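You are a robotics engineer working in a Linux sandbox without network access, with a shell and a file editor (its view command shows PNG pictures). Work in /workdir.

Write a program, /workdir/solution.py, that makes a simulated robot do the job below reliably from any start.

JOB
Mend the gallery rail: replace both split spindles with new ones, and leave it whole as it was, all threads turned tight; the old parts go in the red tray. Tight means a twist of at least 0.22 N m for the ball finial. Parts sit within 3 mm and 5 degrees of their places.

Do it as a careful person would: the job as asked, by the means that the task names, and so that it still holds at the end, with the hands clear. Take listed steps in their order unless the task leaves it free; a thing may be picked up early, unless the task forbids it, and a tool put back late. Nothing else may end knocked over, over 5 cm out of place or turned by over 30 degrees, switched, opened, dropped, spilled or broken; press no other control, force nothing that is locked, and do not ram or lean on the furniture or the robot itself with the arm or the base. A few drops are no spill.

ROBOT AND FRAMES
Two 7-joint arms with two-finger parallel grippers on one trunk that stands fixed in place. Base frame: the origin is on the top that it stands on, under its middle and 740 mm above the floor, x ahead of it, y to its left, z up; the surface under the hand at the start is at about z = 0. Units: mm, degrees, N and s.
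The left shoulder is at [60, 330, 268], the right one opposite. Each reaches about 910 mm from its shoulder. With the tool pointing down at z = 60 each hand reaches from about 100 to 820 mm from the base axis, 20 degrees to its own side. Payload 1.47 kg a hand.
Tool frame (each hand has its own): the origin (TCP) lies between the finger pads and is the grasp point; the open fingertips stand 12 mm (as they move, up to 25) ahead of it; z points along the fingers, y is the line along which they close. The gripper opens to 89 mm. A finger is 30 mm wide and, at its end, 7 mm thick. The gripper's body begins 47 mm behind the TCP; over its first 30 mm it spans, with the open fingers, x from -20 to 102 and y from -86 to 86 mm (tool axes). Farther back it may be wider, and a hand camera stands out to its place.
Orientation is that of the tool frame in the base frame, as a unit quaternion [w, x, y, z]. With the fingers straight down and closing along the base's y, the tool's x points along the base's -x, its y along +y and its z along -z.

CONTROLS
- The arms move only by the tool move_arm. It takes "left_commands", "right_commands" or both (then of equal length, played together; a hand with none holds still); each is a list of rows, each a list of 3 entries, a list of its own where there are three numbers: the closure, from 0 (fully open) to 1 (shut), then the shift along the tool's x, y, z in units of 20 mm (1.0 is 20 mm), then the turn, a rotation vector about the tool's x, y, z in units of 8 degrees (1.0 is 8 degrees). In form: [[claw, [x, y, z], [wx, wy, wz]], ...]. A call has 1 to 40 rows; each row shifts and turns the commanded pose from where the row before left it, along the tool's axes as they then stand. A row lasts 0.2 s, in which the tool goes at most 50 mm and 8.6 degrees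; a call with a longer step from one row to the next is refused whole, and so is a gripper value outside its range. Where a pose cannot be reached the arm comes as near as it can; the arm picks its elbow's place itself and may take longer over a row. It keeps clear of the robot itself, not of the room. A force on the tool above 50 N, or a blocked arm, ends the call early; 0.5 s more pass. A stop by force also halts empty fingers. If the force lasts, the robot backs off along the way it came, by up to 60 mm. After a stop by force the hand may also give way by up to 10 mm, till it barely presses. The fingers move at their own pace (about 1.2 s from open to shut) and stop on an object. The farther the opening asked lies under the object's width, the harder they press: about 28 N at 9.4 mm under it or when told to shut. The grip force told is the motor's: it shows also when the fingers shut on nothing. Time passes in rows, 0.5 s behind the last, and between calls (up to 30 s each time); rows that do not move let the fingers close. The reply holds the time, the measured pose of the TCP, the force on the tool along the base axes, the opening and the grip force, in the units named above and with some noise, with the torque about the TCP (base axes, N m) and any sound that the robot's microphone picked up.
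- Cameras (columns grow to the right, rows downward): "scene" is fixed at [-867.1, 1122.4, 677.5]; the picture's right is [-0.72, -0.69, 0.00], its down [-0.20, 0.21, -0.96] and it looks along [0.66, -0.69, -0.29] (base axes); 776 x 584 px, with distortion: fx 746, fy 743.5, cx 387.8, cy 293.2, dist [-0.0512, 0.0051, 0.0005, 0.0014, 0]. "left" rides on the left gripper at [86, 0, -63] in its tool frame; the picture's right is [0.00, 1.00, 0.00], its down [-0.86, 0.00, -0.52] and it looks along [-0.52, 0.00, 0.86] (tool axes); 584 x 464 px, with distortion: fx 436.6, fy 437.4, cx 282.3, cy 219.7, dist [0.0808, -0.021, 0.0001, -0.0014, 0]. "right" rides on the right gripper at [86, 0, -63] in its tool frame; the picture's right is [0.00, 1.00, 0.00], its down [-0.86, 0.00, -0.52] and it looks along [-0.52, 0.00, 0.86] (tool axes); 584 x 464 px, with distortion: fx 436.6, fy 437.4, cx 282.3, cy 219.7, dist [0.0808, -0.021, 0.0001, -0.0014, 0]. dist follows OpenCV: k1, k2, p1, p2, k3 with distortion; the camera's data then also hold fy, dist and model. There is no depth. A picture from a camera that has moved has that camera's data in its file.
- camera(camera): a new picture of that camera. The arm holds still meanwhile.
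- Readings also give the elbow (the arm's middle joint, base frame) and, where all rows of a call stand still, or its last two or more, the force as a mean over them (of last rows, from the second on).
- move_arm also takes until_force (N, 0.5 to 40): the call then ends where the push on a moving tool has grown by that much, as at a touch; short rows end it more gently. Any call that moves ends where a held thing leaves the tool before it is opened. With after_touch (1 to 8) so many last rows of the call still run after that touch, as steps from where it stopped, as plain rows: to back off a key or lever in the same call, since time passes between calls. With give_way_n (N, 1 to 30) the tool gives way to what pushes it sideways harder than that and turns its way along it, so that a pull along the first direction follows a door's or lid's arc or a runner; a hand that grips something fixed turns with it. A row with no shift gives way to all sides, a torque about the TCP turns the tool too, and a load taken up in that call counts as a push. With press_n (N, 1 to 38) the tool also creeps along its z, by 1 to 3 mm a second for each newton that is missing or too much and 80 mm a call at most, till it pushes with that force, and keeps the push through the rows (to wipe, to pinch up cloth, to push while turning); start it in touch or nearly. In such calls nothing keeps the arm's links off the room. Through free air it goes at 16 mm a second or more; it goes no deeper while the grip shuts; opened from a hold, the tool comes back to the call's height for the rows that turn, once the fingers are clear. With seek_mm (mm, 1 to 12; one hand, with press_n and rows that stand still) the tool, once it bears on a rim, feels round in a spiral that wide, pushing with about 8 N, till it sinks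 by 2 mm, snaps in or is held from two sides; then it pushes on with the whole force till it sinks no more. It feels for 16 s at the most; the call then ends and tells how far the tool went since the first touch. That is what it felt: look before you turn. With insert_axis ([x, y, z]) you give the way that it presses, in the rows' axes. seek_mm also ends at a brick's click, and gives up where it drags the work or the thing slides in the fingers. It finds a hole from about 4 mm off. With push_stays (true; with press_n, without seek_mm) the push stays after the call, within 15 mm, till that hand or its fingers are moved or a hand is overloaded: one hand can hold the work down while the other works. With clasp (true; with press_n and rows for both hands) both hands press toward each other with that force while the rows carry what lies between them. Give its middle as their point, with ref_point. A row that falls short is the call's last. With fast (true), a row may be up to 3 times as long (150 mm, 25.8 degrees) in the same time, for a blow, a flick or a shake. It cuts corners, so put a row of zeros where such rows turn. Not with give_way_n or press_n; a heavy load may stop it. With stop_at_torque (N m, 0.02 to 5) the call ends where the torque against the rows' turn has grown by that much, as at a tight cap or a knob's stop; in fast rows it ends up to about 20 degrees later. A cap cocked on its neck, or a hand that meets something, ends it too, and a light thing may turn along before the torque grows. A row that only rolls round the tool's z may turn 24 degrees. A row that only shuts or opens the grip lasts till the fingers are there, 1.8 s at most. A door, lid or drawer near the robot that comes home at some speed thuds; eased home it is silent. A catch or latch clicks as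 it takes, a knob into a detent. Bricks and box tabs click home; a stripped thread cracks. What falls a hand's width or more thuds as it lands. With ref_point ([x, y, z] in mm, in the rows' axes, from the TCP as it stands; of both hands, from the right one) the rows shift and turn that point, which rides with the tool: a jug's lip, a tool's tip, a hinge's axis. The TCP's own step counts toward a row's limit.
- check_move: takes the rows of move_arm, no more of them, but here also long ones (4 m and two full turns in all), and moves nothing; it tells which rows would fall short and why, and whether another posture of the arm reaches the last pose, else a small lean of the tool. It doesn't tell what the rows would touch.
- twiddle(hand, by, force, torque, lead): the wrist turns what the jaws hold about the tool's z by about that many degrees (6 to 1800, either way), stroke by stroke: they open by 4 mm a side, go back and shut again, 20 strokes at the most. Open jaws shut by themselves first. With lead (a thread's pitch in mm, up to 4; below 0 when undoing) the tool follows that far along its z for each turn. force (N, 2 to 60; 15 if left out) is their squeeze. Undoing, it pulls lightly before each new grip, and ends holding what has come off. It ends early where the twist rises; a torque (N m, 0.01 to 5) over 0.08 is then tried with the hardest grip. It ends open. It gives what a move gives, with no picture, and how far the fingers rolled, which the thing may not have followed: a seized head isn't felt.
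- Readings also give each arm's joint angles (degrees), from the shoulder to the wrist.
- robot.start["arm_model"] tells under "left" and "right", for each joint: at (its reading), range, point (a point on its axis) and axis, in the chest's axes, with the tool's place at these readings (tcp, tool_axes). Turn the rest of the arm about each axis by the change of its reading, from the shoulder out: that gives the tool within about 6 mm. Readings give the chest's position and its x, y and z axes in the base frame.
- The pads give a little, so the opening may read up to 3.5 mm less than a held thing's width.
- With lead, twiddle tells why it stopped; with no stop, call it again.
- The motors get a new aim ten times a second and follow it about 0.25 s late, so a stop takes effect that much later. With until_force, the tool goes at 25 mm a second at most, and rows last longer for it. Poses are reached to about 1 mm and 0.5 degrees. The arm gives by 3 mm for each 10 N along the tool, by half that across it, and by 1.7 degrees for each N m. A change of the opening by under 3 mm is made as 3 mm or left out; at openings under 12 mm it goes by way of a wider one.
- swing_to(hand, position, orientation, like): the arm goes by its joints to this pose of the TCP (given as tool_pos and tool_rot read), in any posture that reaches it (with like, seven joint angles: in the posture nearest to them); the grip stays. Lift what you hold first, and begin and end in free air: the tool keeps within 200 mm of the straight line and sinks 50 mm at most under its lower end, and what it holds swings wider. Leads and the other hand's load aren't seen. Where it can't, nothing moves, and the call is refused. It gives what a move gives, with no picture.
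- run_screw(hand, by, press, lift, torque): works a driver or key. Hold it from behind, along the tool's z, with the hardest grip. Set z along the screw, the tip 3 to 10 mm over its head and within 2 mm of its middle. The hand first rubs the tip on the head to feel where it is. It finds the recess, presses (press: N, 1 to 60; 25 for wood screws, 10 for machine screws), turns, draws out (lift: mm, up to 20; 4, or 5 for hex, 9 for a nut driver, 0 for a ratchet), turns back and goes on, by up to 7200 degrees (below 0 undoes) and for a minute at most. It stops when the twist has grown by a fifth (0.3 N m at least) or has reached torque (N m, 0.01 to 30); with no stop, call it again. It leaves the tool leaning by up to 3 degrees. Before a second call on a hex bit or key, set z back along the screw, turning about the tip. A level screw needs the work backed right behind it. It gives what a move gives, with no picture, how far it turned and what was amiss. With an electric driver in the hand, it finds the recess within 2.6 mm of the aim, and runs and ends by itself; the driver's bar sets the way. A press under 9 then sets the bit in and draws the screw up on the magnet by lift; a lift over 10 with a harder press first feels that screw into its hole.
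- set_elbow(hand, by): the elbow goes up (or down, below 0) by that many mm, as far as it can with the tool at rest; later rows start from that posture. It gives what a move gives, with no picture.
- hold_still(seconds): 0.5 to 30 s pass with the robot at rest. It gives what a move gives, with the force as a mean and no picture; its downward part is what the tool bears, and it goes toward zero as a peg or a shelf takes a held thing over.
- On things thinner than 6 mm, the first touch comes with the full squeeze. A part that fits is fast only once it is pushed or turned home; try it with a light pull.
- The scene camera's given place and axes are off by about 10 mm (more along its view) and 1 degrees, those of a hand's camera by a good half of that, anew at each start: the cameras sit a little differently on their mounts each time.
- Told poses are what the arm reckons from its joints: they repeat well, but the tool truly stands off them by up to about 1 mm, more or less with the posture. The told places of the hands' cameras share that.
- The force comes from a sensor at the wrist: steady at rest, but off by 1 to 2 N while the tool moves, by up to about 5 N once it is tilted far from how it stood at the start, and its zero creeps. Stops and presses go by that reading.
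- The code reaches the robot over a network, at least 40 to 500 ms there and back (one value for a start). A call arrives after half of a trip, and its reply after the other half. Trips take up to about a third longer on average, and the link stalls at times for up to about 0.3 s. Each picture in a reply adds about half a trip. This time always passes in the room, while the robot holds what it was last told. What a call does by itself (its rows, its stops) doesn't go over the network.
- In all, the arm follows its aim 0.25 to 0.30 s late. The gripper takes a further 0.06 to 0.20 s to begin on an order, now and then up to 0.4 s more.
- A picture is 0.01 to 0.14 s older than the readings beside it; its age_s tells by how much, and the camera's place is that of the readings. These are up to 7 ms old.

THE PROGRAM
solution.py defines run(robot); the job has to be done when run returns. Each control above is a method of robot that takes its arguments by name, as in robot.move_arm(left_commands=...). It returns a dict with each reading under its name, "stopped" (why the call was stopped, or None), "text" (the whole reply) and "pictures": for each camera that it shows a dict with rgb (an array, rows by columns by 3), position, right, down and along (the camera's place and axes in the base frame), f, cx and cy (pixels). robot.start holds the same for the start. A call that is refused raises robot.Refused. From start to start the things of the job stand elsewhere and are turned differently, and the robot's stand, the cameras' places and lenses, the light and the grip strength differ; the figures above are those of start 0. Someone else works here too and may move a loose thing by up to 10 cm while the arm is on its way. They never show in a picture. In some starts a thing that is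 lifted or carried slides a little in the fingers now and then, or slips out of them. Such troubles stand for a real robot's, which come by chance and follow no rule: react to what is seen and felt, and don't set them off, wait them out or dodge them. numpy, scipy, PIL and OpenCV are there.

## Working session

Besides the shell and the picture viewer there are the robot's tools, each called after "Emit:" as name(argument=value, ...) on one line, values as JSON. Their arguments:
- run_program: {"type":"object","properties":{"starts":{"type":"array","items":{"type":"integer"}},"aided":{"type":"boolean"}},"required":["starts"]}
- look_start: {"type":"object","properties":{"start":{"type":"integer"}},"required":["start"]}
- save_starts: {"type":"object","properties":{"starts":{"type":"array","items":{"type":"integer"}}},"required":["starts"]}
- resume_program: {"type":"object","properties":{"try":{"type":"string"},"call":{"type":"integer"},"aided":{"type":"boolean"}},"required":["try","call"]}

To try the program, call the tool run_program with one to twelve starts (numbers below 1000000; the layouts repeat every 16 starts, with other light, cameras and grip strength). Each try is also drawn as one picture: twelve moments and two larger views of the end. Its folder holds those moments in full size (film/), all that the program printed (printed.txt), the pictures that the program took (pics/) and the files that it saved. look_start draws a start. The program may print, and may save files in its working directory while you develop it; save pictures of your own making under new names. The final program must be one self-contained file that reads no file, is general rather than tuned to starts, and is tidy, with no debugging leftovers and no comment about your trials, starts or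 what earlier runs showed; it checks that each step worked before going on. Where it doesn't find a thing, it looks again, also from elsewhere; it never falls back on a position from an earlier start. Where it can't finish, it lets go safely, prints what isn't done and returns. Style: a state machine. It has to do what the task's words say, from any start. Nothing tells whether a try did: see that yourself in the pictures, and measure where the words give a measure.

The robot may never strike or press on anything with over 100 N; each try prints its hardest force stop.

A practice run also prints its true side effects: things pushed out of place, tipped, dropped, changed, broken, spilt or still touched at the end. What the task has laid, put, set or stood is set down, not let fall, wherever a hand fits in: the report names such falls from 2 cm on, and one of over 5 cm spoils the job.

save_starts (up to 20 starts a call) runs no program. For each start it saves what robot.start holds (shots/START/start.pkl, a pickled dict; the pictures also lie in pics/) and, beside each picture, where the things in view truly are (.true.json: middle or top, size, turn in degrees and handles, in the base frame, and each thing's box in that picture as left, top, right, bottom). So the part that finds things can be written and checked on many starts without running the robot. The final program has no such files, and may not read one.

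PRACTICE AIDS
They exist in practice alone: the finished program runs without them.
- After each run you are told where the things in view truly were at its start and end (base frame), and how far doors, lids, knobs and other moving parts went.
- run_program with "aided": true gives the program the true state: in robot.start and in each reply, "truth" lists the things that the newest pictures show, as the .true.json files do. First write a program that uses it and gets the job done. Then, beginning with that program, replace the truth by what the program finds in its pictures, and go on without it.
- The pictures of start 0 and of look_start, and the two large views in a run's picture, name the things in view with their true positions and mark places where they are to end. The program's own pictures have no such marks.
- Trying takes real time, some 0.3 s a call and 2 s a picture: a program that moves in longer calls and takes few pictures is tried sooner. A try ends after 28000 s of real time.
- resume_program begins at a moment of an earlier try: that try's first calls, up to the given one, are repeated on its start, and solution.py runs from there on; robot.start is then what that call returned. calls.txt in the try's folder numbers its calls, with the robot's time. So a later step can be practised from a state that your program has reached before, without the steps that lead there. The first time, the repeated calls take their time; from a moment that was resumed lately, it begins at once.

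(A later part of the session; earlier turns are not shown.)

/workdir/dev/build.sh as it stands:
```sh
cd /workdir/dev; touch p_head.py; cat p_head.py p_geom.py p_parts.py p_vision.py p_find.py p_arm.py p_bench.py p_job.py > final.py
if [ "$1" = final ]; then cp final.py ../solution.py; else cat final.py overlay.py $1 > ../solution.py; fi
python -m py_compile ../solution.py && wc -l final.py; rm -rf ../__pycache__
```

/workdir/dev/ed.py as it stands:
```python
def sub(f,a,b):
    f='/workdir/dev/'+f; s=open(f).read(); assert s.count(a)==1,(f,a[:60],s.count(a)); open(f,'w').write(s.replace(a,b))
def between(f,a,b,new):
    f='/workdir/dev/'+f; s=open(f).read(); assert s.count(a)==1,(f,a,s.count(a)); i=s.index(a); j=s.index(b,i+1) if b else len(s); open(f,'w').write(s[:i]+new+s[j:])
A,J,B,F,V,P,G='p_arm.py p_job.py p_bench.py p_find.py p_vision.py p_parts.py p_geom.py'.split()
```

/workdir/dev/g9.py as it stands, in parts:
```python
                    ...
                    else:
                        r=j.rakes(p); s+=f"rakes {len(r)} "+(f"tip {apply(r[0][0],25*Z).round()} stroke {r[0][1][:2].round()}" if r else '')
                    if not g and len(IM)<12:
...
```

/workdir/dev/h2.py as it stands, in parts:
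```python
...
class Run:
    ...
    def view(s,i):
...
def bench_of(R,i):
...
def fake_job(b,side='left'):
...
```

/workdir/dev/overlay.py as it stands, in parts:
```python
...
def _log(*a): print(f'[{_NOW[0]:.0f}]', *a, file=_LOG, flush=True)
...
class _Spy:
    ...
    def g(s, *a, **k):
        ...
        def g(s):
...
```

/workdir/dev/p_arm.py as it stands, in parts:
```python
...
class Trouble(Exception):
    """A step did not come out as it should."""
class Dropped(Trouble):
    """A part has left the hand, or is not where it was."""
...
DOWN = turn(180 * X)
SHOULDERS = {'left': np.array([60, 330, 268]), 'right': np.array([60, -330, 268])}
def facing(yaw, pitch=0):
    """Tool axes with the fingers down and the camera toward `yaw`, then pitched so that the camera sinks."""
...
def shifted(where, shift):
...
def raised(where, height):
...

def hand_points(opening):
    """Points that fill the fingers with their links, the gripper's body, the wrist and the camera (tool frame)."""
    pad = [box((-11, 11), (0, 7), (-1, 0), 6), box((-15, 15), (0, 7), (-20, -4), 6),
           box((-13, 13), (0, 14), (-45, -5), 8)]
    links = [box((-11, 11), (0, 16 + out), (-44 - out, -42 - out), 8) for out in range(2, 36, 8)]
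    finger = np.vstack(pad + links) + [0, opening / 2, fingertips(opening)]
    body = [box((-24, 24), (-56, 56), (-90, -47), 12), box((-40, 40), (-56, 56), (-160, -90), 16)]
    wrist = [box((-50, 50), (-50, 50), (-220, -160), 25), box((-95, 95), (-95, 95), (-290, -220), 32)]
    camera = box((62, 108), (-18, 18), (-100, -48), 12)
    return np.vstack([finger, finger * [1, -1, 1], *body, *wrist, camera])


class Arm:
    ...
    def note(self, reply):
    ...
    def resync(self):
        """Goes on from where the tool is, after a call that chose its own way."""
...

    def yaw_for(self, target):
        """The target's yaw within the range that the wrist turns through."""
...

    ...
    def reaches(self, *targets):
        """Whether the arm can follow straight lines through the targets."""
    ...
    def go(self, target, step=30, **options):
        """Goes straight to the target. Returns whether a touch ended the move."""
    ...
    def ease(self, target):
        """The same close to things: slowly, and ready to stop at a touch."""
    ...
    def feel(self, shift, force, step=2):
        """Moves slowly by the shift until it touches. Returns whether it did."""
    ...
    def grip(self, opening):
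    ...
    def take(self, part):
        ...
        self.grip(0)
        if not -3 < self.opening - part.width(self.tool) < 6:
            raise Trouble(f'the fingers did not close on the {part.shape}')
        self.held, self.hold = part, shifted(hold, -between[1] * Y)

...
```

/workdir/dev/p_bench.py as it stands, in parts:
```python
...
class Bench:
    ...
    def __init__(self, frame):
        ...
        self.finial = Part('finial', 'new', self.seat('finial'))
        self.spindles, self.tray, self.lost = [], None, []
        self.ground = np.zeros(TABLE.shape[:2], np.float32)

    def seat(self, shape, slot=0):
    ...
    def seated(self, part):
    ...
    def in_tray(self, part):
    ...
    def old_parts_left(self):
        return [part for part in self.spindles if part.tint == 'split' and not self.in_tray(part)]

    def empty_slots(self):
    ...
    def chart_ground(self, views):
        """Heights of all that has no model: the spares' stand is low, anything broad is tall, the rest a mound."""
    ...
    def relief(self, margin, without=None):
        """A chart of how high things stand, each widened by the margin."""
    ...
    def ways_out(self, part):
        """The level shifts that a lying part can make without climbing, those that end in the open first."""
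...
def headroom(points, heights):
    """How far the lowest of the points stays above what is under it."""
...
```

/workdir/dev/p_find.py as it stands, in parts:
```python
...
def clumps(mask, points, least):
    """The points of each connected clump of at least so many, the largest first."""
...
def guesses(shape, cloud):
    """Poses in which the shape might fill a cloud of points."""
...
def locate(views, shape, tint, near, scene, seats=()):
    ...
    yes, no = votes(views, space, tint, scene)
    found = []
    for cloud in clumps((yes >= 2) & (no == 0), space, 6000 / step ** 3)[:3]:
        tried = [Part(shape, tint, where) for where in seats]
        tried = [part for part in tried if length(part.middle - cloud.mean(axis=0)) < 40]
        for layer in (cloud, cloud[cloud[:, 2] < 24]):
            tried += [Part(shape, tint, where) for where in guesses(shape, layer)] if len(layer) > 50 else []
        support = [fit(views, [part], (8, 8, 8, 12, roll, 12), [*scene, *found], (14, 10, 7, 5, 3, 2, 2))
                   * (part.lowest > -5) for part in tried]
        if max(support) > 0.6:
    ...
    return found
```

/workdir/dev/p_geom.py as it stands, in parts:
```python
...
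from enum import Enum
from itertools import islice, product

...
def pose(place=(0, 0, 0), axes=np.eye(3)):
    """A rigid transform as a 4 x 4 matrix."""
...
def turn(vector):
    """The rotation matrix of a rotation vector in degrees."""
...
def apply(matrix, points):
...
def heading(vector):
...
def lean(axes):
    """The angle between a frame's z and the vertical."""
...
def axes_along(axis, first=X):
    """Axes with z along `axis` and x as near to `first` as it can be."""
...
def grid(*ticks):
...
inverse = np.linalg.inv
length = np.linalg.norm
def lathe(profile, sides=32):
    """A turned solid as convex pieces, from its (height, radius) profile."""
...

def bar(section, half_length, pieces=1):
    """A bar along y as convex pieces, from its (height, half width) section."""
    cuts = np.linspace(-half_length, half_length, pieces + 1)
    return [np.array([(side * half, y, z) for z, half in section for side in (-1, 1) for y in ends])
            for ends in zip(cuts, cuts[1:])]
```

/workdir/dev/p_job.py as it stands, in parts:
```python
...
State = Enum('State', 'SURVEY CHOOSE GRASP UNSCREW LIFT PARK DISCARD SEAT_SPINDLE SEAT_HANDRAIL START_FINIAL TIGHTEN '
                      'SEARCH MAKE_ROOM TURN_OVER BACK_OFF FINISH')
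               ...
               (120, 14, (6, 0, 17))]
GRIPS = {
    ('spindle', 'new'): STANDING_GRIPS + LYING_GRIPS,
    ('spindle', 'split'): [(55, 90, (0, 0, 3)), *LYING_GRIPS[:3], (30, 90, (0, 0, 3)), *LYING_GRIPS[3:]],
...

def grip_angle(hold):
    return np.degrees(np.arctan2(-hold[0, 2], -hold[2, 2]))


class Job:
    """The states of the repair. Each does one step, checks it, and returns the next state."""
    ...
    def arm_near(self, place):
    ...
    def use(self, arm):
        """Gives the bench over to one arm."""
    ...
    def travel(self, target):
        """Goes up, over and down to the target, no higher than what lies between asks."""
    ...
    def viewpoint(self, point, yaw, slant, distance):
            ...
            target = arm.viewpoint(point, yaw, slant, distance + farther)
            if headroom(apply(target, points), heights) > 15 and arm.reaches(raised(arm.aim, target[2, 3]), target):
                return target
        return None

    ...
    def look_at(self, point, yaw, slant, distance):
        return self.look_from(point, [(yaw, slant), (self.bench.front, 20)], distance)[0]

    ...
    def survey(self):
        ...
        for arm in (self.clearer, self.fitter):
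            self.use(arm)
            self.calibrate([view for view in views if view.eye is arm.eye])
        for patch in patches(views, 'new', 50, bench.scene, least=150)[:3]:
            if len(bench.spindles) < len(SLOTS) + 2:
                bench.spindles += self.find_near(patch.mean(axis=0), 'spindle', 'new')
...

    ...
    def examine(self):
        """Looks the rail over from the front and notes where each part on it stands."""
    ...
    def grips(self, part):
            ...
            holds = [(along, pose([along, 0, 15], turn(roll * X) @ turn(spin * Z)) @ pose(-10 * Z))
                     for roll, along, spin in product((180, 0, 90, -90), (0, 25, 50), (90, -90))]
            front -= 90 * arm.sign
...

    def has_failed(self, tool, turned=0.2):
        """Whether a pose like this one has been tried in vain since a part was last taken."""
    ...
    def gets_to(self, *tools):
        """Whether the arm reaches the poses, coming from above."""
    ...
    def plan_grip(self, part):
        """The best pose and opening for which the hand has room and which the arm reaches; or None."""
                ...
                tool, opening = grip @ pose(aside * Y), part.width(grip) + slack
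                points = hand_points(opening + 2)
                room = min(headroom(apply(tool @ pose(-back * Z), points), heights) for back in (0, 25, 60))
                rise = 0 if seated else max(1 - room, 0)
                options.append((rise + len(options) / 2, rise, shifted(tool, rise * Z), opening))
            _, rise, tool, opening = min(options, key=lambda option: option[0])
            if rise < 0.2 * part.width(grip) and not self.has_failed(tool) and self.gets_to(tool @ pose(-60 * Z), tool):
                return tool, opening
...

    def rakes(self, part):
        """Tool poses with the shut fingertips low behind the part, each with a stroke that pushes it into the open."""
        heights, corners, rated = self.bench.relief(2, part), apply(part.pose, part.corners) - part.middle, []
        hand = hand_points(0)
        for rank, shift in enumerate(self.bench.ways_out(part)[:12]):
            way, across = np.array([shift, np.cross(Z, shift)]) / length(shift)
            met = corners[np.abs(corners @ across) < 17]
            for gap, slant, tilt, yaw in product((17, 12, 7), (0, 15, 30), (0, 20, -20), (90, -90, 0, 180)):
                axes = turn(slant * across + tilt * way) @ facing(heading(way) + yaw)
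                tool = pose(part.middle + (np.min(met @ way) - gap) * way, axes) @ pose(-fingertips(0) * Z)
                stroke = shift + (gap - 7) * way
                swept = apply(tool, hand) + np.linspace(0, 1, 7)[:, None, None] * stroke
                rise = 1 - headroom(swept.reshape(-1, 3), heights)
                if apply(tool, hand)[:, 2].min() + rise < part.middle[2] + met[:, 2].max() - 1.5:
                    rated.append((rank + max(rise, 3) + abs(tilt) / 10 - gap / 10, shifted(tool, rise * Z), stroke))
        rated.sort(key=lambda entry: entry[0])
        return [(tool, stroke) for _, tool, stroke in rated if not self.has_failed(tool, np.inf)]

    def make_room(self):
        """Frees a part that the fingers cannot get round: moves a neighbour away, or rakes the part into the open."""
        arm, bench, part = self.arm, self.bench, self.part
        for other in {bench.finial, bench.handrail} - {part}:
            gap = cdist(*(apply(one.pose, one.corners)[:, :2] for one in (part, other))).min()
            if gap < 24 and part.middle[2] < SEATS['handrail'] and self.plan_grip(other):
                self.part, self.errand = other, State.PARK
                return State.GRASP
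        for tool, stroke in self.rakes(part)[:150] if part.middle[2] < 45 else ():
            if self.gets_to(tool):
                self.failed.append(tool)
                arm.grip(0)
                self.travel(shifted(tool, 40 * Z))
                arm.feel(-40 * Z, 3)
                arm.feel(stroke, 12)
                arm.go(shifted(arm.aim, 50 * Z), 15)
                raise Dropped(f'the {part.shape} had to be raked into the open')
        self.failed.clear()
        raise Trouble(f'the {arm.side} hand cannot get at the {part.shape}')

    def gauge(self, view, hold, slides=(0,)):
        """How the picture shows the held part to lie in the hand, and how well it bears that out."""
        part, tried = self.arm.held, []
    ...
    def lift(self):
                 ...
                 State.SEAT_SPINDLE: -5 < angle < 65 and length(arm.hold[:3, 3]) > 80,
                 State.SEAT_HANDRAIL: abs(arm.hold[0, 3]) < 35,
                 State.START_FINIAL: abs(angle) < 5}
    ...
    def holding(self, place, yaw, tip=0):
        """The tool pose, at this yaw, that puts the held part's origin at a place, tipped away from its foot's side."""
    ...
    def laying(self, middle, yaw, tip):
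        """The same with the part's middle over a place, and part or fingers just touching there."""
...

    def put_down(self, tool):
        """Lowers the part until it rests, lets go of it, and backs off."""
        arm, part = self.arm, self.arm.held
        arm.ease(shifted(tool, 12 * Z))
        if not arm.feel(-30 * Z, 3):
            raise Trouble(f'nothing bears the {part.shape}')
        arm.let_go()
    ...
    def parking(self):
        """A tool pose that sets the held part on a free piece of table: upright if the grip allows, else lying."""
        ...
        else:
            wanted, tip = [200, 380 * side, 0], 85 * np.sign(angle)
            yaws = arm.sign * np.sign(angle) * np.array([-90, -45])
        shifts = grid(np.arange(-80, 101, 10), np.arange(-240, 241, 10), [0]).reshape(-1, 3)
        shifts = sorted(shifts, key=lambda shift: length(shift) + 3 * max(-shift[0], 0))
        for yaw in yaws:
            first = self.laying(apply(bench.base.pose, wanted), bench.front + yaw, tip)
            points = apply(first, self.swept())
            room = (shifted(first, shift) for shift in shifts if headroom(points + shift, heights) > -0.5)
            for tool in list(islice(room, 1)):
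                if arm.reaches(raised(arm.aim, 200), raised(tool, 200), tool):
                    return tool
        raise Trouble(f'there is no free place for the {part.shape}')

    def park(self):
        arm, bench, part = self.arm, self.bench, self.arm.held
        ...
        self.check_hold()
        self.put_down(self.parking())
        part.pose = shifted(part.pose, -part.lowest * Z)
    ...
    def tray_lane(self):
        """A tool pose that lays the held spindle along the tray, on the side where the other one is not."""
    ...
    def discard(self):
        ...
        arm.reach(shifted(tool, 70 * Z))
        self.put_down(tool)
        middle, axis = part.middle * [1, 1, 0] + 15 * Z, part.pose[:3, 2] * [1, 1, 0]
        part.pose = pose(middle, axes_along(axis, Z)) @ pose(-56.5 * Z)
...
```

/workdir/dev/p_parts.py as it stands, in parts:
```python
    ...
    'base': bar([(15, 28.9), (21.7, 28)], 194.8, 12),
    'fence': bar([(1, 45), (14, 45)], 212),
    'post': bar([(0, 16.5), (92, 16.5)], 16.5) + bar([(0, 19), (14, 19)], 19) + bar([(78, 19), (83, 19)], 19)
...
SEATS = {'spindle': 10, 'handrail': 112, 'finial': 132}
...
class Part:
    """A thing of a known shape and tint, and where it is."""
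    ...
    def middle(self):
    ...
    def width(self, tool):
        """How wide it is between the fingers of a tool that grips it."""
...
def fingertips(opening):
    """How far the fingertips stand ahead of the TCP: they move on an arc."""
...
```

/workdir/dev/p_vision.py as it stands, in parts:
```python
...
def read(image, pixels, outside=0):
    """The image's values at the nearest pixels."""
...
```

View /workdir/view/m.png

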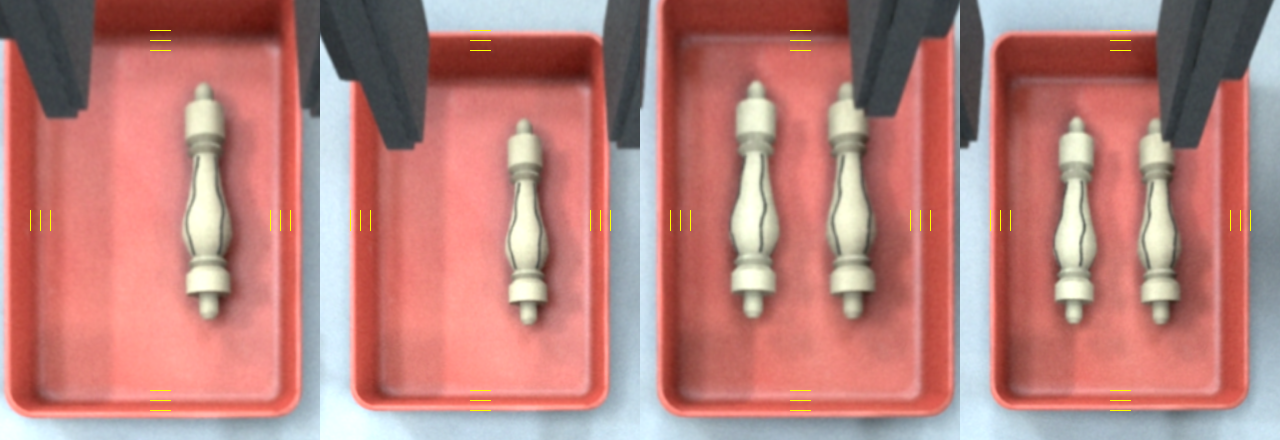

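```bash
cd /workdir && cp -r dev /tmp/dev_027 && python - <<'E'
exec(open('dev/ed.py').read())
# shapes
sub(G,'''def bar(section, half_length, pieces=1):
    """A bar along y as convex pieces, from its (height, half width) section."""
    cuts = np.linspace(-half_length, half_length, pieces + 1)
    return [np.array([(side * half, y, z) for z, half in section for side in (-1, 1) for y in ends])
            for ends in zip(cuts, cuts[1:])]
''','''def bar(section, half_length, pieces=1):
    """A bar along y as convex pieces, from its (height, half width) section."""
    cuts = np.linspace(-half_length, half_length, pieces + 1)
    return [np.array([(side * half, y, z) for z, half in section for side in (-1, 1) for y in ends])
            for ends in zip(cuts, cuts[1:])]


def block(xs, ys, zs):
    """An upright block as one convex piece."""
    return [grid(xs, ys, zs).reshape(-1, 3)]
''')
between(P,"    'fence':","}\nSLOTS","""    'fence': block((-43, 43), (-186, 186), (1, 14)) + block((-20, 20), (-209, 209), (1, 14)),
    'post': bar([(0, 16.5), (92, 16.5)], 16.5) + bar([(0, 19), (14, 19)], 19) + bar([(78, 19), (83, 19)], 19)
    + lathe([(92, 4), (123, 4)]),
    'tray': block((-64, 64), (-94, 94), (0, 4))
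    + block((-64, -58), (-94, 94), (0, 40)) + block((58, 64), (-94, 94), (0, 40))
    + block((-64, 64), (-94, -88), (0, 40)) + block((-64, 64), (88, 94), (0, 40)),
""")
# locate
between(F,"    found = []\n    for cloud in clumps((yes >= 2)","        support = [fit","""    found = []
    for cloud in clumps((yes >= 2) & (no == 0), np.concatenate([space, yes[..., None]], axis=-1), 6000 / step ** 3)[:3]:
        cloud, seen_by_all = cloud[:, :3], cloud[:, 3] == len(views)
        tried = [Part(shape, tint, where) for where in seats]
        tried = [part for part in tried if length(cloud - part.middle, axis=1).min() < 20]
        for layer in (cloud, cloud[seen_by_all], cloud[cloud[:, 2] < 24]):
            tried += [Part(shape, tint, where) for where in guesses(shape, layer)] if len(layer) > 50 else []
""")
# laid
sub(B,"self.spindles, self.tray, self.lost = [], None, []","self.spindles, self.tray, self.lost, self.laid = [], None, [], []")
sub(B,"        return [part for part in self.spindles if part.tint == 'split' and not self.in_tray(part)]\n",
"""        old = [part for part in self.spindles if part.tint == 'split']
        return [part for part in old if not (part in self.laid and self.in_tray(part))]
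""")
# choose
sub(J,"""            self.use(arm)
            return State.CHOOSE
        return State.GRASP
""","""            self.use(arm)
            self.examine()
        return State.SEARCH if self.bench.lost else State.GRASP
""")
# stretch
sub(J,"""            if headroom(apply(target, points), heights) > 15 and arm.reaches(raised(arm.aim, target[2, 3]), target):
                return target
""","""            if headroom(apply(target, points), heights) > 15 and not arm.strain(target):
                if arm.reaches(raised(arm.aim, target[2, 3]), target):
                    return target
""")
sub(J,"[(yaw, slant), (self.bench.front, 20)], distance)[0]","[(yaw, slant), (yaw, 0.7 * slant), (self.bench.front, 20)], distance)[0]")
sub(A,"    def yaw_for(self, target):",'''    def strain(self, where):
        """How far the wrist would be beyond the reach that leaves the elbow bent."""
        return max(length(apply(where, -270 * Z) - SHOULDERS[self.side]) - 690, 0)

    def yaw_for(self, target):''')
# rise
sub(J,"            if rise < 0.2 * part.width(grip) and not","            if rise < MOST_RISE[part.shape] and not")
sub(J,"GRIPS = {\n","MOST_RISE = {'spindle': 4.5, 'finial': 8, 'handrail': 14.5}  # how far a grip may stand above its best height\nGRIPS = {\n")
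sub(J,"State.SEAT_HANDRAIL: abs(arm.hold[0, 3]) < 35,","State.SEAT_HANDRAIL: abs(arm.hold[0, 3]) < 35 and arm.hold[2, 3] < 31,")
between(J,"    def rakes(self, part):","    def gauge(",'''    def rakes(self, part):
        """Ways to push a lying part into the open, best first: opening, pose with a fingertip behind it, stroke."""
        around, with_part = self.bench.relief(2, part), self.bench.relief(0)
        corners, rated = apply(part.pose, part.corners) - part.middle, []
        for rank, shift in enumerate(self.bench.ways_out(part)[:12]):
            way, across = np.array([shift, np.cross(Z, shift)]) / length(shift)
            met = corners[np.abs(corners @ across) < 17]
            for (opening, gap, yaw), slant, tilt in product(RAKES, (0, 15, 30), (0, 20, -20)):
                axes = turn(slant * across + tilt * way) @ facing(heading(way) + yaw)
                tool = pose(part.middle + (np.min(met @ way) - gap) * way, axes) @ pose(-fingertips(opening) * Z)
                hand, stroke = apply(tool, hand_points(opening)), shift + max(gap - 7, 0) * way
                swept = hand + np.linspace(0, 1, 7)[:, None, None] * stroke
                rise = 1 - min(headroom(swept.reshape(-1, 3), around), headroom(hand, with_part))
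                tip = hand[(hand - part.middle) @ way < 0, 2].min() + rise
                if tip < part.middle[2] + met[:, 2].max() - 2:
                    rated.append((rank + tip / 2 + abs(tilt) / 10, opening, shifted(tool, rise * Z), stroke))
        rated.sort(key=lambda entry: entry[0])
        return [(opening, tool, stroke) for _, opening, tool, stroke in rated if not self.has_failed(tool, np.inf)]

    def rake(self, part):
        """Pushes a lying part into the open. Returns whether the arm had a way to."""
        arm = self.arm
        for opening, tool, stroke in self.rakes(part)[:100]:
            if self.gets_to(tool):
                self.failed.append(tool)
                arm.grip(opening)
                self.travel(shifted(tool, 40 * Z))
                arm.feel(-40 * Z, 3)
                arm.feel(stroke, 12)
                arm.go(shifted(arm.aim, 50 * Z), 15)
                return True
        return False

    def make_room(self):
        """Deals with a part that the hand cannot grip as it lies: moves a neighbour away, or has the other hand
        fetch it, or rakes it into the open. A split spindle that is in the tray stays there."""
        bench, part = self.bench, self.part
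        if part.tint == 'split' and bench.in_tray(part):
            bench.laid.append(part)
            return State.CHOOSE
        for other in {bench.finial, bench.handrail} - {part}:
            gap = cdist(*(apply(one.pose, one.corners)[:, :2] for one in (part, other))).min()
            if gap < 24 and part.middle[2] < SEATS['handrail'] and self.plan_grip(other):
                self.part, self.errand = other, State.PARK
                return State.GRASP
        if not bench.seated(part):
            self.use(self.other(self.arm))
            if self.plan_grip(part):
                self.errand = State.PARK
                return State.GRASP
        nearer = self.arm_near(part.middle - bench.base.place)
        for arm in (nearer, self.other(nearer)) if part.middle[2] < 45 else ():
            self.use(arm)
            if self.rake(part):
                raise Dropped(f'the {part.shape} had to be raked into the open')
        self.failed.clear()
        raise Trouble(f'neither hand can get at the {part.shape}')

''')
sub(J,"\n\ndef grip_angle","""# Fingers as a rake: the opening, how far the TCP stays behind the part, and the tool's yaw from the stroke.
RAKES = list(product([0], (17, 12, 7), (90, -90, 0, 180))) + [(52, -23, 90), (52, -23, -90)]


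def grip_angle""")
sub(A,"def hand_points(opening):","@cache\ndef hand_points(opening):")
sub(G,"from itertools","from functools import cache\nfrom itertools")
# parking
sub(J,"wanted, tip = [200, 380 * side, 0], 85 * np.sign(angle)","wanted, tip = [280, 100 * side, 0], 85 * np.sign(angle)")
between(J,"        shifts = sorted(shifts, key","        raise Trouble(f'there is no free place","""        for yaw in yaws:
            first = self.laying(apply(bench.base.pose, wanted), bench.front + yaw, tip)
            points = apply(first, self.swept())
            costs = [length(shift) + 3 * max(-shift[0], 0) + 9 * arm.strain(shifted(first, shift)) for shift in shifts]
            room = (shift for shift in shifts[np.argsort(costs)] if headroom(points + shift, heights) > -0.5)
            for shift in islice(room, 1):
                tool = shifted(first, shift)
                if arm.reaches(raised(arm.aim, 200), raised(tool, 200), tool):
                    return tool
""")
# put down
sub(J,'''    def put_down(self, tool):
        """Lowers the part until it rests, lets go of it, and backs off."""
        arm, part = self.arm, self.arm.held
        arm.ease(shifted(tool, 12 * Z))
        if not arm.feel(-30 * Z, 3):
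''','''    def put_down(self, tool, hover):
        """Lowers the part from `hover` mm over the pose until it rests, lets go of it, and backs off."""
        arm, part = self.arm, self.arm.held
        arm.ease(shifted(tool, hover * Z))
        if not arm.feel(-(hover + 18) * Z, 3):
''')
sub(J,"self.put_down(self.parking())","self.put_down(self.parking(), 12)")
sub(J,"        self.put_down(tool)\n","        self.put_down(tool, 36)\n        bench.laid.append(part)\n")
E
sh dev/build.sh inj.py; grep -n '.\{121,\}' dev/p_*.py | cut -c1-200; grep -n "RAKES = " -B8 -A4 dev/p_job.py
sed -i 's/r\[0\]\[0\],25/r[0][1],25/; s/stroke {r\[0\]\[1\]\[:2\].round()}/stroke {r[0][2][:2].round()} o{r[0][0]}/' dev/g9.py; python dev/g9.py 027_start97 027_start100 027_start104
```

```text
1529 final.py
22-MOST_RISE = {'spindle': 4.5, 'finial': 8, 'handrail': 14.5}  # how far a grip may stand above its best height
23-GRIPS = {
24-    ('spindle', 'new'): STANDING_GRIPS + LYING_GRIPS,
25-    ('spindle', 'split'): [(55, 90, (0, 0, 3)), *LYING_GRIPS[:3], (30, 90, (0, 0, 3)), *LYING_GRIPS[3:]],
26-    ('finial', 'new'): [(0, 28.5, (0, 0, -1.5)), (-62, 28.5, (3, 0, 12)), (90, 28.5, (0, 0, 9)),
27-                        (-90, 28.5, (0, 0, 9))],
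28-}
29-# Fingers as a rake: the opening, how far the TCP stays behind the part, and the tool's yaw from the stroke.
30:RAKES = list(product([0], (17, 12, 7), (90, -90, 0, 180))) + [(52, -23, 90), (52, -23, -90)]
31-
32-
33-def grip_angle(hold):
34-    return np.degrees(np.arctan2(-hold[0, 2], -hold[2, 2]))
start97 fini [ 341. -102.   16.] h-151 l89: grip [ 338. -102.   31.] ang 90 o54 0.0s
start100 spin [281.  48.  11.] h92 l93: grip [284.  35.  26.] ang 90 o28 0.1s
start100 spin [ 335. -164.   34.] h-52 l55: grip [ 349. -182.   73.] ang 60 o38 0.0s
start100 spin [240. 295.  11.] h-36 l92: grip [276. 272.  29.] ang 60 o28 0.0s
start100 spin [218. 305.  11.] h-38 l92: rakes 75 tip [282. 268.   1.] stroke [-29.  17.] o0 1.1s
start100 spin [207. 312.  11.] h-39 l92: rakes 16 tip [152. 344.  26.] stroke [ 35. -20.] o0 0.6s
start100 spin [195. 320.  11.] h-38 l92: grip [191. 330.  32.] ang 60 o28 0.1s
start104 spin [439. -95.  12.] h-137 l93: grip [ 408. -123.   28.] ang 60 o38 0.0s
start104 spin [356. 167.  16.] h6 l99: grip [400. 172.  28.] ang 60 o38 0.0s
```

```bash
cd /workdir && cat > dev/g14.py <<'E'
exec(open('/workdir/dev/h2.py').read())
R=Run('027_start97'); b=bench_of(R,59); b.chart_ground([R.view(k) for k in range(46,56)])
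for x in (63,64,66,68,70,73,77,82):
  for yaw in (0,3):
    b.handrail.pose=b.base.pose@pose([x+yaw*3.3,40,0],turn(yaw*Z)); p=b.handrail
    j=fake_job(b); j.failed=[]; g=j.plan_grip(p); s=f'{x} {yaw}: '
    if g: s+=f"grip {apply(inverse(b.base.pose),g[0][:3,3]).round(1)} o{g[1]:.0f}"
    else:
        r=j.rakes(p); s+=f"rakes {len(r)} "+(f"tcp {apply(inverse(b.base.pose),r[0][1][:3,3]).round()} lean {lean(r[0][1]@pose(axes=DOWN)):.0f} stroke {r[0][2][:2].round()} o{r[0][0]}" if r else '')
    print(s)
# split in the tray
t=b.tray; sp=[p for p in b.spindles if p.tint=='split'][0]; b.handrail.pose=b.base.pose@pose([190,40,0])
for x,y,a in ((0,0,0),(22,0,0),(40,10,0),(50,0,0),(20,20,40),(0,70,90),(0,40,90),(30,-30,150)):
    ax=t.pose[:3,:3]@turn(a*Z)@Y
    sp.pose=pose(apply(t.pose,[x,y,15]),axes_along(ax,Z))@pose(-56.5*Z)
    j=fake_job(b,'right'); j.failed=[]; g=j.plan_grip(sp)
    print(x,y,a, g and f"grip {apply(inverse(t.pose),g[0][:3,3]).round()} ang {grip_angle(inverse(g[0])@sp.pose):.0f} o{g[1]:.0f}")
E
python dev/g14.py
```

```text
63 0: rakes 0 
63 3: grip [70.3 89.9 37.6] o49
64 0: rakes 1 tcp [39. 40. 44.] lean 30 stroke [34.  0.] o0
64 3: grip [71.3 89.9 37.6] o49
66 0: rakes 6 tcp [74. 40. 31.] lean 15 stroke [24.  0.] o52
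66 3: grip [73.3 89.9 37.6] o49
68 0: rakes 6 tcp [76. 40. 31.] lean 15 stroke [24.  0.] o52
68 3: grip [77.8 90.1 32.6] o49
70 0: rakes 1 tcp [ 42. 105.  45.] lean 36 stroke [ 17. -29.] o0
70 3: grip [77.3 89.9 32.6] o49
73 0: rakes 3 tcp [ 43. 110.  44.] lean 25 stroke [ 17. -29.] o0
73 3: grip [85.4 40.1 25. ] o49
77 0: rakes 3 tcp [ 47. 110.  43.] lean 25 stroke [ 17. -29.] o0
77 3: grip [86.9 40.  25. ] o49
82 0: grip [84.5 40.  25. ] o49
82 3: grip [91.9 40.  25. ] o59
0 0 0 grip [ 0. 38. 30.] ang 90 o38
22 0 0 grip [22. 38. 30.] ang 90 o38
40 10 0 None
50 0 0 grip [50. 38. 30.] ang 90 o38
20 20 40 grip [-5. 48. 34.] ang -90 o28
0 70 90 None
0 40 90 grip [-39.  40.  31.] ang 75 o38
30 -30 150 None
```

```bash
cd /workdir && python - <<'E'
exec(open('dev/ed.py').read())
sub(J,"product((180, 0, 90, -90), (0, 25, 50), (90, -90))]","product((180, 0, 90, -90), range(0, 60, 7), (90, -90))]")
sub(J,"""                points = hand_points(opening + 2)
                room = min(headroom(apply(tool @ pose(-back * Z), points), heights) for back in (0, 25, 60))
""","""                stages = [(opening + 2, 60), (opening + 2, 25), (opening + 2, 0), (part.width(grip) + 2, 0)]
                room = min(headroom(apply(tool, hand_points(gape) - back * Z), heights) for gape, back in stages)
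""")
E
python dev/g14.py
```

```text
63 0: rakes 0 
63 3: grip [70.7 81.9 38.7] o59
64 0: rakes 1 tcp [39. 40. 44.] lean 30 stroke [34.  0.] o0
64 3: grip [71.7 81.9 37.6] o49
66 0: rakes 6 tcp [74. 40. 31.] lean 15 stroke [24.  0.] o52
66 3: grip [76.2 82.1 33.7] o49
68 0: grip [68.  82.  38.7] o59
68 3: grip [78.2 82.1 32.6] o49
70 0: grip [70.  82.  38.7] o59
70 3: grip [80.2 82.1 32.6] o49
73 0: grip [73.  82.  37.6] o49
73 3: grip [85.4 40.1 25. ] o49
77 0: grip [79.5 82.  32.6] o49
77 3: grip [86.9 40.  25. ] o49
82 0: grip [84.5 40.  25. ] o49
82 3: grip [91.9 40.  25. ] o59
0 0 0 grip [ 0. 38. 30.] ang 90 o38
22 0 0 grip [22. 38. 30.] ang 90 o38
40 10 0 None
50 0 0 None
20 20 40 grip [-5. 48. 34.] ang -90 o28
0 70 90 None
0 40 90 grip [-39.  40.  32.] ang 75 o38
30 -30 150 None
```

```bash
cd /workdir && cat > dev/g15.py <<'E'
exec(open('/workdir/dev/h2.py').read())
R=Run('027_start97'); b=bench_of(R,59); b.chart_ground([R.view(k) for k in range(46,56)])
for x in (63,64,65):
  b.handrail.pose=b.base.pose@pose([x,15,0]); part=b.handrail; print([s[:2].round().tolist() for s in b.ways_out(part)[:12]])
  corners=apply(part.pose,part.corners)-part.middle; way,across=X,Y; met=corners[np.abs(corners@across)<17]
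  for margin in (2,0):
    around,wp=b.relief(margin,part),b.relief(0); o=[]
    for opening,gap in ((52,-23),(48,-22)):
      for slant in (8,15,22):
        axes=turn(slant*across)@facing(90); tool=pose(part.middle+(np.min(met@way)-gap)*way,axes)@pose(-fingertips(opening)*Z)
        hand=apply(tool,hand_points(opening)); swept=hand+np.linspace(0,1,7)[:,None,None]*40*way
        lo=hand[(hand-part.middle)@way<0,2].min()
        o.append((slant,round(lo+1-headroom(swept.reshape(-1,3),around)),round(lo+1-headroom(hand,wp))))
    print(x,margin,o)
E
python dev/g15.py
```

```text
[[24.0, 0.0], [21.0, -12.0], [20.0, -35.0], [21.0, 12.0], [20.0, 35.0], [12.0, -21.0], [12.0, 21.0]]
63 2 [(8, 62, 62), (15, 78, 27), (22, 102, 80), (8, 62, 62), (15, 77, 27), (22, 100, 57)]
63 0 [(8, 62, 62), (15, 78, 27), (22, 102, 80), (8, 62, 62), (15, 77, 27), (22, 100, 57)]
[[24.0, 0.0], [20.0, -35.0], [21.0, -12.0], [21.0, 12.0], [20.0, 35.0], [12.0, -21.0], [12.0, 21.0]]
64 2 [(8, 62, 62), (15, 78, 27), (22, 102, 80), (8, 62, 62), (15, 77, 27), (22, 100, 79)]
64 0 [(8, 62, 62), (15, 78, 27), (22, 102, 80), (8, 62, 62), (15, 77, 27), (22, 100, 79)]
[[24.0, 0.0], [21.0, -12.0], [20.0, -35.0], [21.0, 12.0], [20.0, 35.0], [12.0, -21.0], [12.0, 21.0]]
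65 2 [(8, 62, 62), (15, 78, 27), (22, 102, 80), (8, 62, 62), (15, 77, 27), (22, 100, 79)]
65 0 [(8, 62, 62), (15, 78, 27), (22, 102, 80), (8, 62, 62), (15, 77, 27), (22, 100, 79)]
```

```bash
cd /workdir && python - <<'E'
exec(open('dev/ed.py').read())
sub(J,"'handrail': 14.5}","'handrail': 17}")
sub(A,"raise Trouble(f'the fingers did not close on the {part.shape}')","raise Dropped(f'the fingers did not close on the {part.shape}')")
E
cat > dev/inj2.py <<'E'


# ======== DEV: set-piece drops
_R = np.random.default_rng(int(_tm.time() * 1000) % 2**31); _DONE = set()
def _drop(job, what):
    arm = job.arm; part = arm.held; arm.held = None; arm.claw = 1 - (arm.opening + 9) / 89
    arm.note(arm.robot.move_arm(**{arm.side + '_commands': [[arm.claw, [0, 0, 0], [0, 0, 0]]] * 4})); arm.resync(); _log('INJECT', what)
    raise Dropped(f'(injected) {what} at {arm.tool[:3, 3].round()}')
_park, _discard, _seat = Job.park, Job.discard, Job.seat_part
def _park2(job):
    if job.part.shape == 'handrail' and 'h' not in _DONE:
        _DONE.add('h'); x = _R.choice([64.5, 67, 71, 76])
        tool = job.holding(apply(job.bench.base.pose, [x, 27, 24]), job.bench.front - 90)
        job.arm.go(shifted(job.arm.aim, [x + 30, 27, 0])); job.arm.ease(shifted(tool, [30, 0, 0])); job.arm.go(tool, 3, until_force=4); _drop(job, f'handrail {x}')
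    return _park(job)
def _discard2(job):
    if 's' not in _DONE:
        _DONE.add('s'); job.travel(shifted(job.tray_lane(), [0, 0, _R.uniform(50, 120)])); _drop(job, 'split over tray')
    return _discard(job)
def _seat2(job, slot, yaw, hover):
    if job.part.shape == 'handrail' and 'h2' not in _DONE:
        _DONE.add('h2'); job.arm.ease(job.holding(job.bench.seat('handrail')[:3, 3] + [*_R.normal(0, 2.5, 2), 40], yaw)); _drop(job, 'handrail over seat')
    return _seat(job, slot, yaw, hover)
Job.park, Job.discard, Job.seat_part = _park2, _discard2, _seat2
E
sh dev/build.sh inj2.py
```

```text
1529 final.py
```

Emit:
run_program(starts=[112,113,120,115,116,117], aided=true)

```text
start 112: the program ran to its end; ended at 1100 s after 583 calls; force stops 0; side effects: none; picture: runs/028_start112/film.png
truly, at the start (base frame, mm): turned spindle middle [205.0, 140.0, 67.0], turned -90.0 degrees; turned spindle middle [242.0, 303.0, 65.0], turned -90.0 degrees; turned spindle middle [205.0, 30.0, 67.0], turned -90.0 degrees; turned spindle middle [242.0, 247.0, 65.0], turned -90.0 degrees; turned spindle middle [205.0, -135.0, 67.0], turned -90.0 degrees; turned spindle middle [205.0, -190.0, 67.0], turned -90.0 degrees; handrail middle [205.0, -25.0, 122.0], turned -90.0 degrees; ball finial middle [205.0, -25.0, 157.0], turned -90.0 degrees; split spindle middle [205.0, 85.0, 67.0], turned -90.0 degrees; split spindle middle [205.0, -80.0, 67.0], turned -90.0 degrees; scrap tray top [275.0, -345.0, 4.0], turned -90.0 degrees; gallery rail base middle [205.0, -25.0, 72.0], turned -90.0 degrees; rail leaflet middle [522.0, -345.0, 133.0], turned -79.0 degrees; red tray middle [275.0, -345.0, 20.0], turned -90.0 degrees
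truly, at the end (base frame, mm): turned spindle middle [205.0, 140.0, 67.0], turned -91.0 degrees; turned spindle middle [205.0, -79.0, 67.0], turned -85.0 degrees; turned spindle middle [204.0, 30.0, 67.0], turned -77.0 degrees; turned spindle middle [204.0, 85.0, 67.0], turned -90.0 degrees; turned spindle middle [205.0, -135.0, 67.0], turned -90.0 degrees; turned spindle middle [205.0, -190.0, 67.0], turned -92.0 degrees; handrail middle [204.0, -25.0, 122.0], turned -90.0 degrees; ball finial middle [205.0, -25.0, 157.0], turned -58.0 degrees; split spindle middle [283.0, -313.0, 15.0], turned 92.0 degrees; split spindle middle [281.0, -370.0, 15.0], turned 79.0 degrees; scrap tray top [275.0, -347.0, 4.0], turned -91.0 degrees; rail leaflet middle [522.0, -345.0, 133.0], turned -79.0 degrees; red tray middle [275.0, -347.0, 20.0], turned -91.0 degrees
truly, parts that move: near roller conveyor number twenty-seven roller turns from 0 (shut) to 360 (open) degrees: 0 at the start, 0 to 0 on the way, 0 at the end
PARK: (injected) handrail 64.5 at [291.   1.  50.]
DISCARD: (injected) split over tray at [ 307. -368.  138.]
SEAT_HANDRAIL: (injected) handrail over seat at [206. -20. 178.]
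The rail is mended.

start 113: the program ran to its end; ended at 1223 s after 738 calls; force stops 0; side effects: gallery base was pushed out of place; picture: runs/028_start113/film.png
truly, at the start (base frame, mm): turned spindle middle [205.0, 140.0, 67.0], turned -90.0 degrees; turned spindle middle [242.0, 303.0, 65.0], turned -90.0 degrees; turned spindle middle [205.0, 30.0, 67.0], turned -90.0 degrees; turned spindle middle [242.0, 247.0, 65.0], turned -90.0 degrees; turned spindle middle [205.0, -135.0, 67.0], turned -90.0 degrees; turned spindle middle [205.0, -190.0, 67.0], turned -90.0 degrees; handrail middle [205.0, -25.0, 122.0], turned -90.0 degrees; ball finial middle [205.0, -25.0, 157.0], turned -90.0 degrees; split spindle middle [205.0, 85.0, 67.0], turned -90.0 degrees; split spindle middle [205.0, -80.0, 67.0], turned -90.0 degrees; rail leaflet middle [529.0, -299.0, 133.0], turned -94.0 degrees; red tray middle [275.0, -345.0, 20.0], turned -90.0 degrees; gallery rail base middle [205.0, -25.0, 72.0], turned -90.0 degrees
truly, at the end (base frame, mm): turned spindle middle [103.0, 122.0, 11.0], turned -99.0 degrees; turned spindle middle [242.0, 303.0, 65.0], turned -90.0 degrees; turned spindle middle [210.0, 34.0, 80.0], turned -81.0 degrees; turned spindle middle [242.0, 247.0, 65.0], turned -90.0 degrees; turned spindle middle [196.0, -130.0, 74.0], turned -108.0 degrees; turned spindle middle [186.0, -189.0, 72.0], turned -105.0 degrees; handrail middle [270.0, 2.0, 10.0], turned -90.0 degrees; ball finial middle [524.0, 235.0, 25.0], turned -90.0 degrees; split spindle middle [217.0, 88.0, 82.0], turned -94.0 degrees; split spindle middle [202.0, -77.0, 76.0], turned -98.0 degrees; scrap tray top [275.0, -345.0, 4.0],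 turned -90.0 degrees; red tray middle [275.0, -345.0, 20.0], turned -90.0 degrees; rail leaflet middle [529.0, -299.0, 133.0], turned -94.0 degrees
truly, parts that move: near roller conveyor number twenty-seven roller turns from 0 (shut) to 360 (open) degrees: 0 at the start, 0 to 0 on the way, 0 at the end
PARK: (injected) handrail 67.0 at [273.   2.  50.]
MAKE_ROOM: neither hand can get at the handrail
MAKE_ROOM: neither hand can get at the handrail
MAKE_ROOM: neither hand can get at the handrail
MAKE_ROOM: neither hand can get at the handrail
MAKE_ROOM: neither hand can get at the handrail
MAKE_ROOM: neither hand can get at the handrail
MAKE_ROOM: neither hand can get at the handrail
MAKE_ROOM: neither hand can get at the handrail
Not done: a split spindle is not in the tray; a sound spindle is missing from the rail; the handrail is not on; the finial is not on and tight.

start 120: the program ran to its end; ended at 1446 s after 645 calls; force stops 0; side effects: none; picture: runs/028_start120/film.png
truly, at the start (base frame, mm): turned spindle middle [205.0, 190.0, 67.0], turned -90.0 degrees; turned spindle middle [242.0, 353.0, 65.0], turned -90.0 degrees; turned spindle middle [205.0, 80.0, 67.0], turned -90.0 degrees; turned spindle middle [242.0, 297.0, 65.0], turned -90.0 degrees; turned spindle middle [205.0, -85.0, 67.0], turned -90.0 degrees; turned spindle middle [205.0, -140.0, 67.0], turned -90.0 degrees; handrail middle [205.0, 25.0, 122.0], turned -90.0 degrees; ball finial middle [205.0, 25.0, 157.0], turned -90.0 degrees; split spindle middle [205.0, 135.0, 67.0], turned -90.0 degrees; split spindle middle [205.0, -30.0, 67.0], turned -90.0 degrees; scrap tray top [275.0, -295.0, 4.0], turned -90.0 degrees; gallery rail base middle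 [205.0, 25.0, 72.0], turned -90.0 degrees; rail leaflet middle [528.0, -320.0, 133.0], turned -97.0 degrees; red tray middle [275.0, -295.0, 20.0], turned -90.0 degrees
truly, at the end (base frame, mm): turned spindle middle [204.0, 190.0, 67.0], turned -90.0 degrees; turned spindle middle [205.0, -29.0, 67.0], turned -90.0 degrees; turned spindle middle [205.0, 81.0, 67.0], turned -90.0 degrees; turned spindle middle [205.0, 136.0, 67.0], turned -89.0 degrees; turned spindle middle [205.0, -85.0, 67.0], turned -90.0 degrees; turned spindle middle [205.0, -140.0, 67.0], turned -90.0 degrees; handrail middle [205.0, 25.0, 122.0], turned -90.0 degrees; ball finial middle [205.0, 25.0, 157.0], turned -128.0 degrees; split spindle middle [282.0, -269.0, 15.0], turned 89.0 degrees; split spindle middle [276.0, -317.0, 15.0], turned -91.0 degrees; scrap tray top [275.0, -295.0, 4.0], turned -90.0 degrees; rail leaflet middle [528.0, -320.0, 133.0], turned -97.0 degrees; red tray middle [275.0, -295.0, 20.0], turned -90.0 degrees
truly, parts that move: near roller conveyor number twenty-seven roller turns from 0 (shut) to 360 (open) degrees: 0 at the start, 0 to 0 on the way, 0 at the end
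PARK: (injected) handrail 67.0 at [272.  52.  50.]
DISCARD: (injected) split over tray at [ 307. -318.  102.]
SEAT_HANDRAIL: (injected) handrail over seat at [210.  25. 178.]
The rail is mended.

start 115: the program ran to its end; ended at 1288 s after 670 calls; force stops 0; side effects: none; picture: runs/028_start115/film.png
truly, at the start (base frame, mm): turned spindle middle [205.0, 240.0, 67.0], turned -90.0 degrees; turned spindle middle [242.0, 403.0, 65.0], turned -90.0 degrees; turned spindle middle [205.0, 130.0, 67.0], turned -90.0 degrees; turned spindle middle [242.0, 347.0, 65.0], turned -90.0 degrees; turned spindle middle [205.0, -35.0, 67.0], turned -90.0 degrees; turned spindle middle [205.0, -90.0, 67.0], turned -90.0 degrees; handrail middle [205.0, 75.0, 122.0], turned -90.0 degrees; ball finial middle [205.0, 75.0, 157.0], turned -90.0 degrees; split spindle middle [205.0, 185.0, 67.0], turned -90.0 degrees; split spindle middle [205.0, 20.0, 67.0], turned -90.0 degrees; scrap tray top [275.0, -245.0, 4.0], turned -90.0 degrees; rail leaflet middle [557.0, -134.0, 133.0], turned -89.0 degrees; red tray middle [275.0, -245.0, 20.0], turned -90.0 degrees; gallery rail base middle [205.0, 75.0, 72.0], turned -90.0 degrees
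truly, at the end (base frame, mm): turned spindle middle [206.0, 240.0, 67.0], turned -90.0 degrees; turned spindle middle [205.0, 20.0, 67.0], turned -90.0 degrees; turned spindle middle [205.0, 130.0, 67.0], turned -91.0 degrees; turned spindle middle [206.0, 185.0, 67.0], turned -90.0 degrees; turned spindle middle [205.0, -35.0, 67.0], turned -90.0 degrees; turned spindle middle [205.0, -90.0, 67.0], turned -92.0 degrees; handrail middle [205.0, 75.0, 122.0], turned -90.0 degrees; ball finial middle [205.0, 75.0, 157.0], turned -82.0 degrees; split spindle middle [281.0, -233.0, 15.0], turned 87.0 degrees; split spindle middle [276.0, -264.0, 15.0], turned -105.0 degrees; scrap tray top [276.0, -245.0, 4.0], turned -90.0 degrees; red tray middle [276.0, -245.0, 20.0], turned -90.0 degrees
truly, parts that move: near roller conveyor number twenty-seven roller turns from 0 (shut) to 360 (open) degrees: 0 at the start, 0 to 0 on the way, 0 at the end
PARK: (injected) handrail 71.0 at [277. 102.  49.]
DISCARD: (injected) split over tray at [ 309. -268.   98.]
SEAT_HANDRAIL: (injected) handrail over seat at [203.  94. 177.]
The rail is mended.

start 116: the program ran to its end; ended at 1901 s after 1107 calls; force stops 0; side effects: none; picture: runs/028_start116/film.png
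truly, at the start (base frame, mm): turned spindle middle [205.0, 240.0, 67.0], turned -90.0 degrees; turned spindle middle [242.0, 403.0, 65.0], turned -90.0 degrees; turned spindle middle [205.0, 130.0, 67.0], turned -90.0 degrees; turned spindle middle [242.0, 347.0, 65.0], turned -90.0 degrees; turned spindle middle [205.0, -35.0, 67.0], turned -90.0 degrees; turned spindle middle [205.0, -90.0, 67.0], turned -90.0 degrees; handrail middle [205.0, 75.0, 122.0], turned -90.0 degrees; ball finial middle [205.0, 75.0, 157.0], turned -90.0 degrees; split spindle middle [205.0, 185.0, 67.0], turned -90.0 degrees; split spindle middle [205.0, 20.0, 67.0], turned -90.0 degrees; scrap tray top [275.0, -245.0, 4.0], turned -90.0 degrees; rail leaflet middle [551.0, -217.0, 133.0], turned -107.0 degrees; gallery rail base middle [205.0, 75.0, 72.0], turned -90.0 degrees
truly, at the end (base frame, mm): turned spindle middle [205.0, 239.0, 67.0], turned -90.0 degrees; turned spindle middle [205.0, 19.0, 67.0], turned -105.0 degrees; turned spindle middle [205.0, 129.0, 67.0], turned -90.0 degrees; turned spindle middle [205.0, 185.0, 67.0], turned -71.0 degrees; turned spindle middle [205.0, -35.0, 67.0], turned -103.0 degrees; turned spindle middle [206.0, -91.0, 67.0], turned -105.0 degrees; handrail middle [395.0, 35.0, 10.0], turned -90.0 degrees; ball finial middle [524.0, 337.0, 25.0], turned -92.0 degrees; split spindle middle [283.0, -224.0, 15.0], turned 92.0 degrees; split spindle middle [275.0, -269.0, 15.0], turned 82.0 degrees; scrap tray top [276.0, -245.0, 4.0], turned -90.0 degrees; red tray middle [276.0, -245.0, 20.0], turned -90.0 degrees
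truly, parts that move: near roller conveyor number twenty-seven roller turns from 0 (shut) to 360 (open) degrees: 0 at the start, 0 to 0 on the way, 0 at the end
PARK: (injected) handrail 76.0 at [281. 104.  51.]
DISCARD: (injected) split over tray at [ 310. -268.  123.]
MAKE_ROOM: the spindle had to be raked into the open
SEAT_HANDRAIL: (injected) handrail over seat at [201.  74. 176.]
SEAT_HANDRAIL: the handrail does not go home
SEAT_HANDRAIL: the handrail does not go home
SEAT_HANDRAIL: the handrail does not go home
SEAT_HANDRAIL: the handrail does not go home
SEAT_HANDRAIL: the handrail does not go home
SEAT_HANDRAIL: the handrail does not go home
SEAT_HANDRAIL: the handrail does not go home
Not done: the handrail is not on; the finial is not on and tight.

start 117: the program ran to its end; ended at 1118 s after 749 calls; force stops 0; side effects: gallery base was pushed out of place; picture: runs/028_start117/film.png
truly, at the start (base frame, mm): turned spindle middle [205.0, 240.0, 67.0], turned -90.0 degrees; turned spindle middle [242.0, 403.0, 65.0], turned -90.0 degrees; turned spindle middle [205.0, 130.0, 67.0], turned -90.0 degrees; turned spindle middle [205.0, -35.0, 67.0], turned -90.0 degrees; turned spindle middle [205.0, -90.0, 67.0], turned -90.0 degrees; handrail middle [205.0, 75.0, 122.0], turned -90.0 degrees; ball finial middle [205.0, 75.0, 157.0], turned -90.0 degrees; split spindle middle [205.0, 185.0, 67.0], turned -90.0 degrees; split spindle middle [205.0, 20.0, 67.0], turned -90.0 degrees; rail leaflet middle [556.0, -185.0, 133.0], turned -92.0 degrees; gallery rail base middle [205.0, 75.0, 72.0], turned -90.0 degrees; red tray middle [275.0, -245.0, 20.0], turned -90.0 degrees
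truly, at the end (base frame, mm): turned spindle middle [213.0, 237.0, 86.0], turned -104.0 degrees; turned spindle middle [242.0, 403.0, 65.0], turned -90.0 degrees; turned spindle middle [209.0, 137.0, 82.0], turned -82.0 degrees; turned spindle middle [242.0, 347.0, 65.0], turned -90.0 degrees; turned spindle middle [193.0, -29.0, 75.0], turned -109.0 degrees; turned spindle middle [187.0, -85.0, 72.0], turned -81.0 degrees; handrail middle [272.0, 103.0, 10.0], turned -91.0 degrees; ball finial middle [525.0, 335.0, 25.0], turned -92.0 degrees; split spindle middle [85.0, 213.0, 11.0], turned 153.0 degrees; split spindle middle [198.0, 27.0, 77.0], turned -109.0 degrees; scrap tray top [275.0, -245.0, 4.0], turned -90.0 degrees; red tray middle [275.0, -245.0, 20.0], turned -90.0 degrees
truly, parts that move: near roller conveyor number twenty-seven roller turns from 0 (shut) to 360 (open) degrees: 0 at the start, 0 to 0 on the way, 0 at the end
PARK: (injected) handrail 67.0 at [273. 102.  46.]
MAKE_ROOM: neither hand can get at the handrail
MAKE_ROOM: neither hand can get at the handrail
MAKE_ROOM: neither hand can get at the handrail
MAKE_ROOM: neither hand can get at the handrail
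MAKE_ROOM: neither hand can get at the handrail
MAKE_ROOM: neither hand can get at the handrail
MAKE_ROOM: neither hand can get at the handrail
MAKE_ROOM: neither hand can get at the handrail
Not done: a split spindle is not in the tray; a sound spindle is missing from the rail; the handrail is not on; the finial is not on and tight.
```

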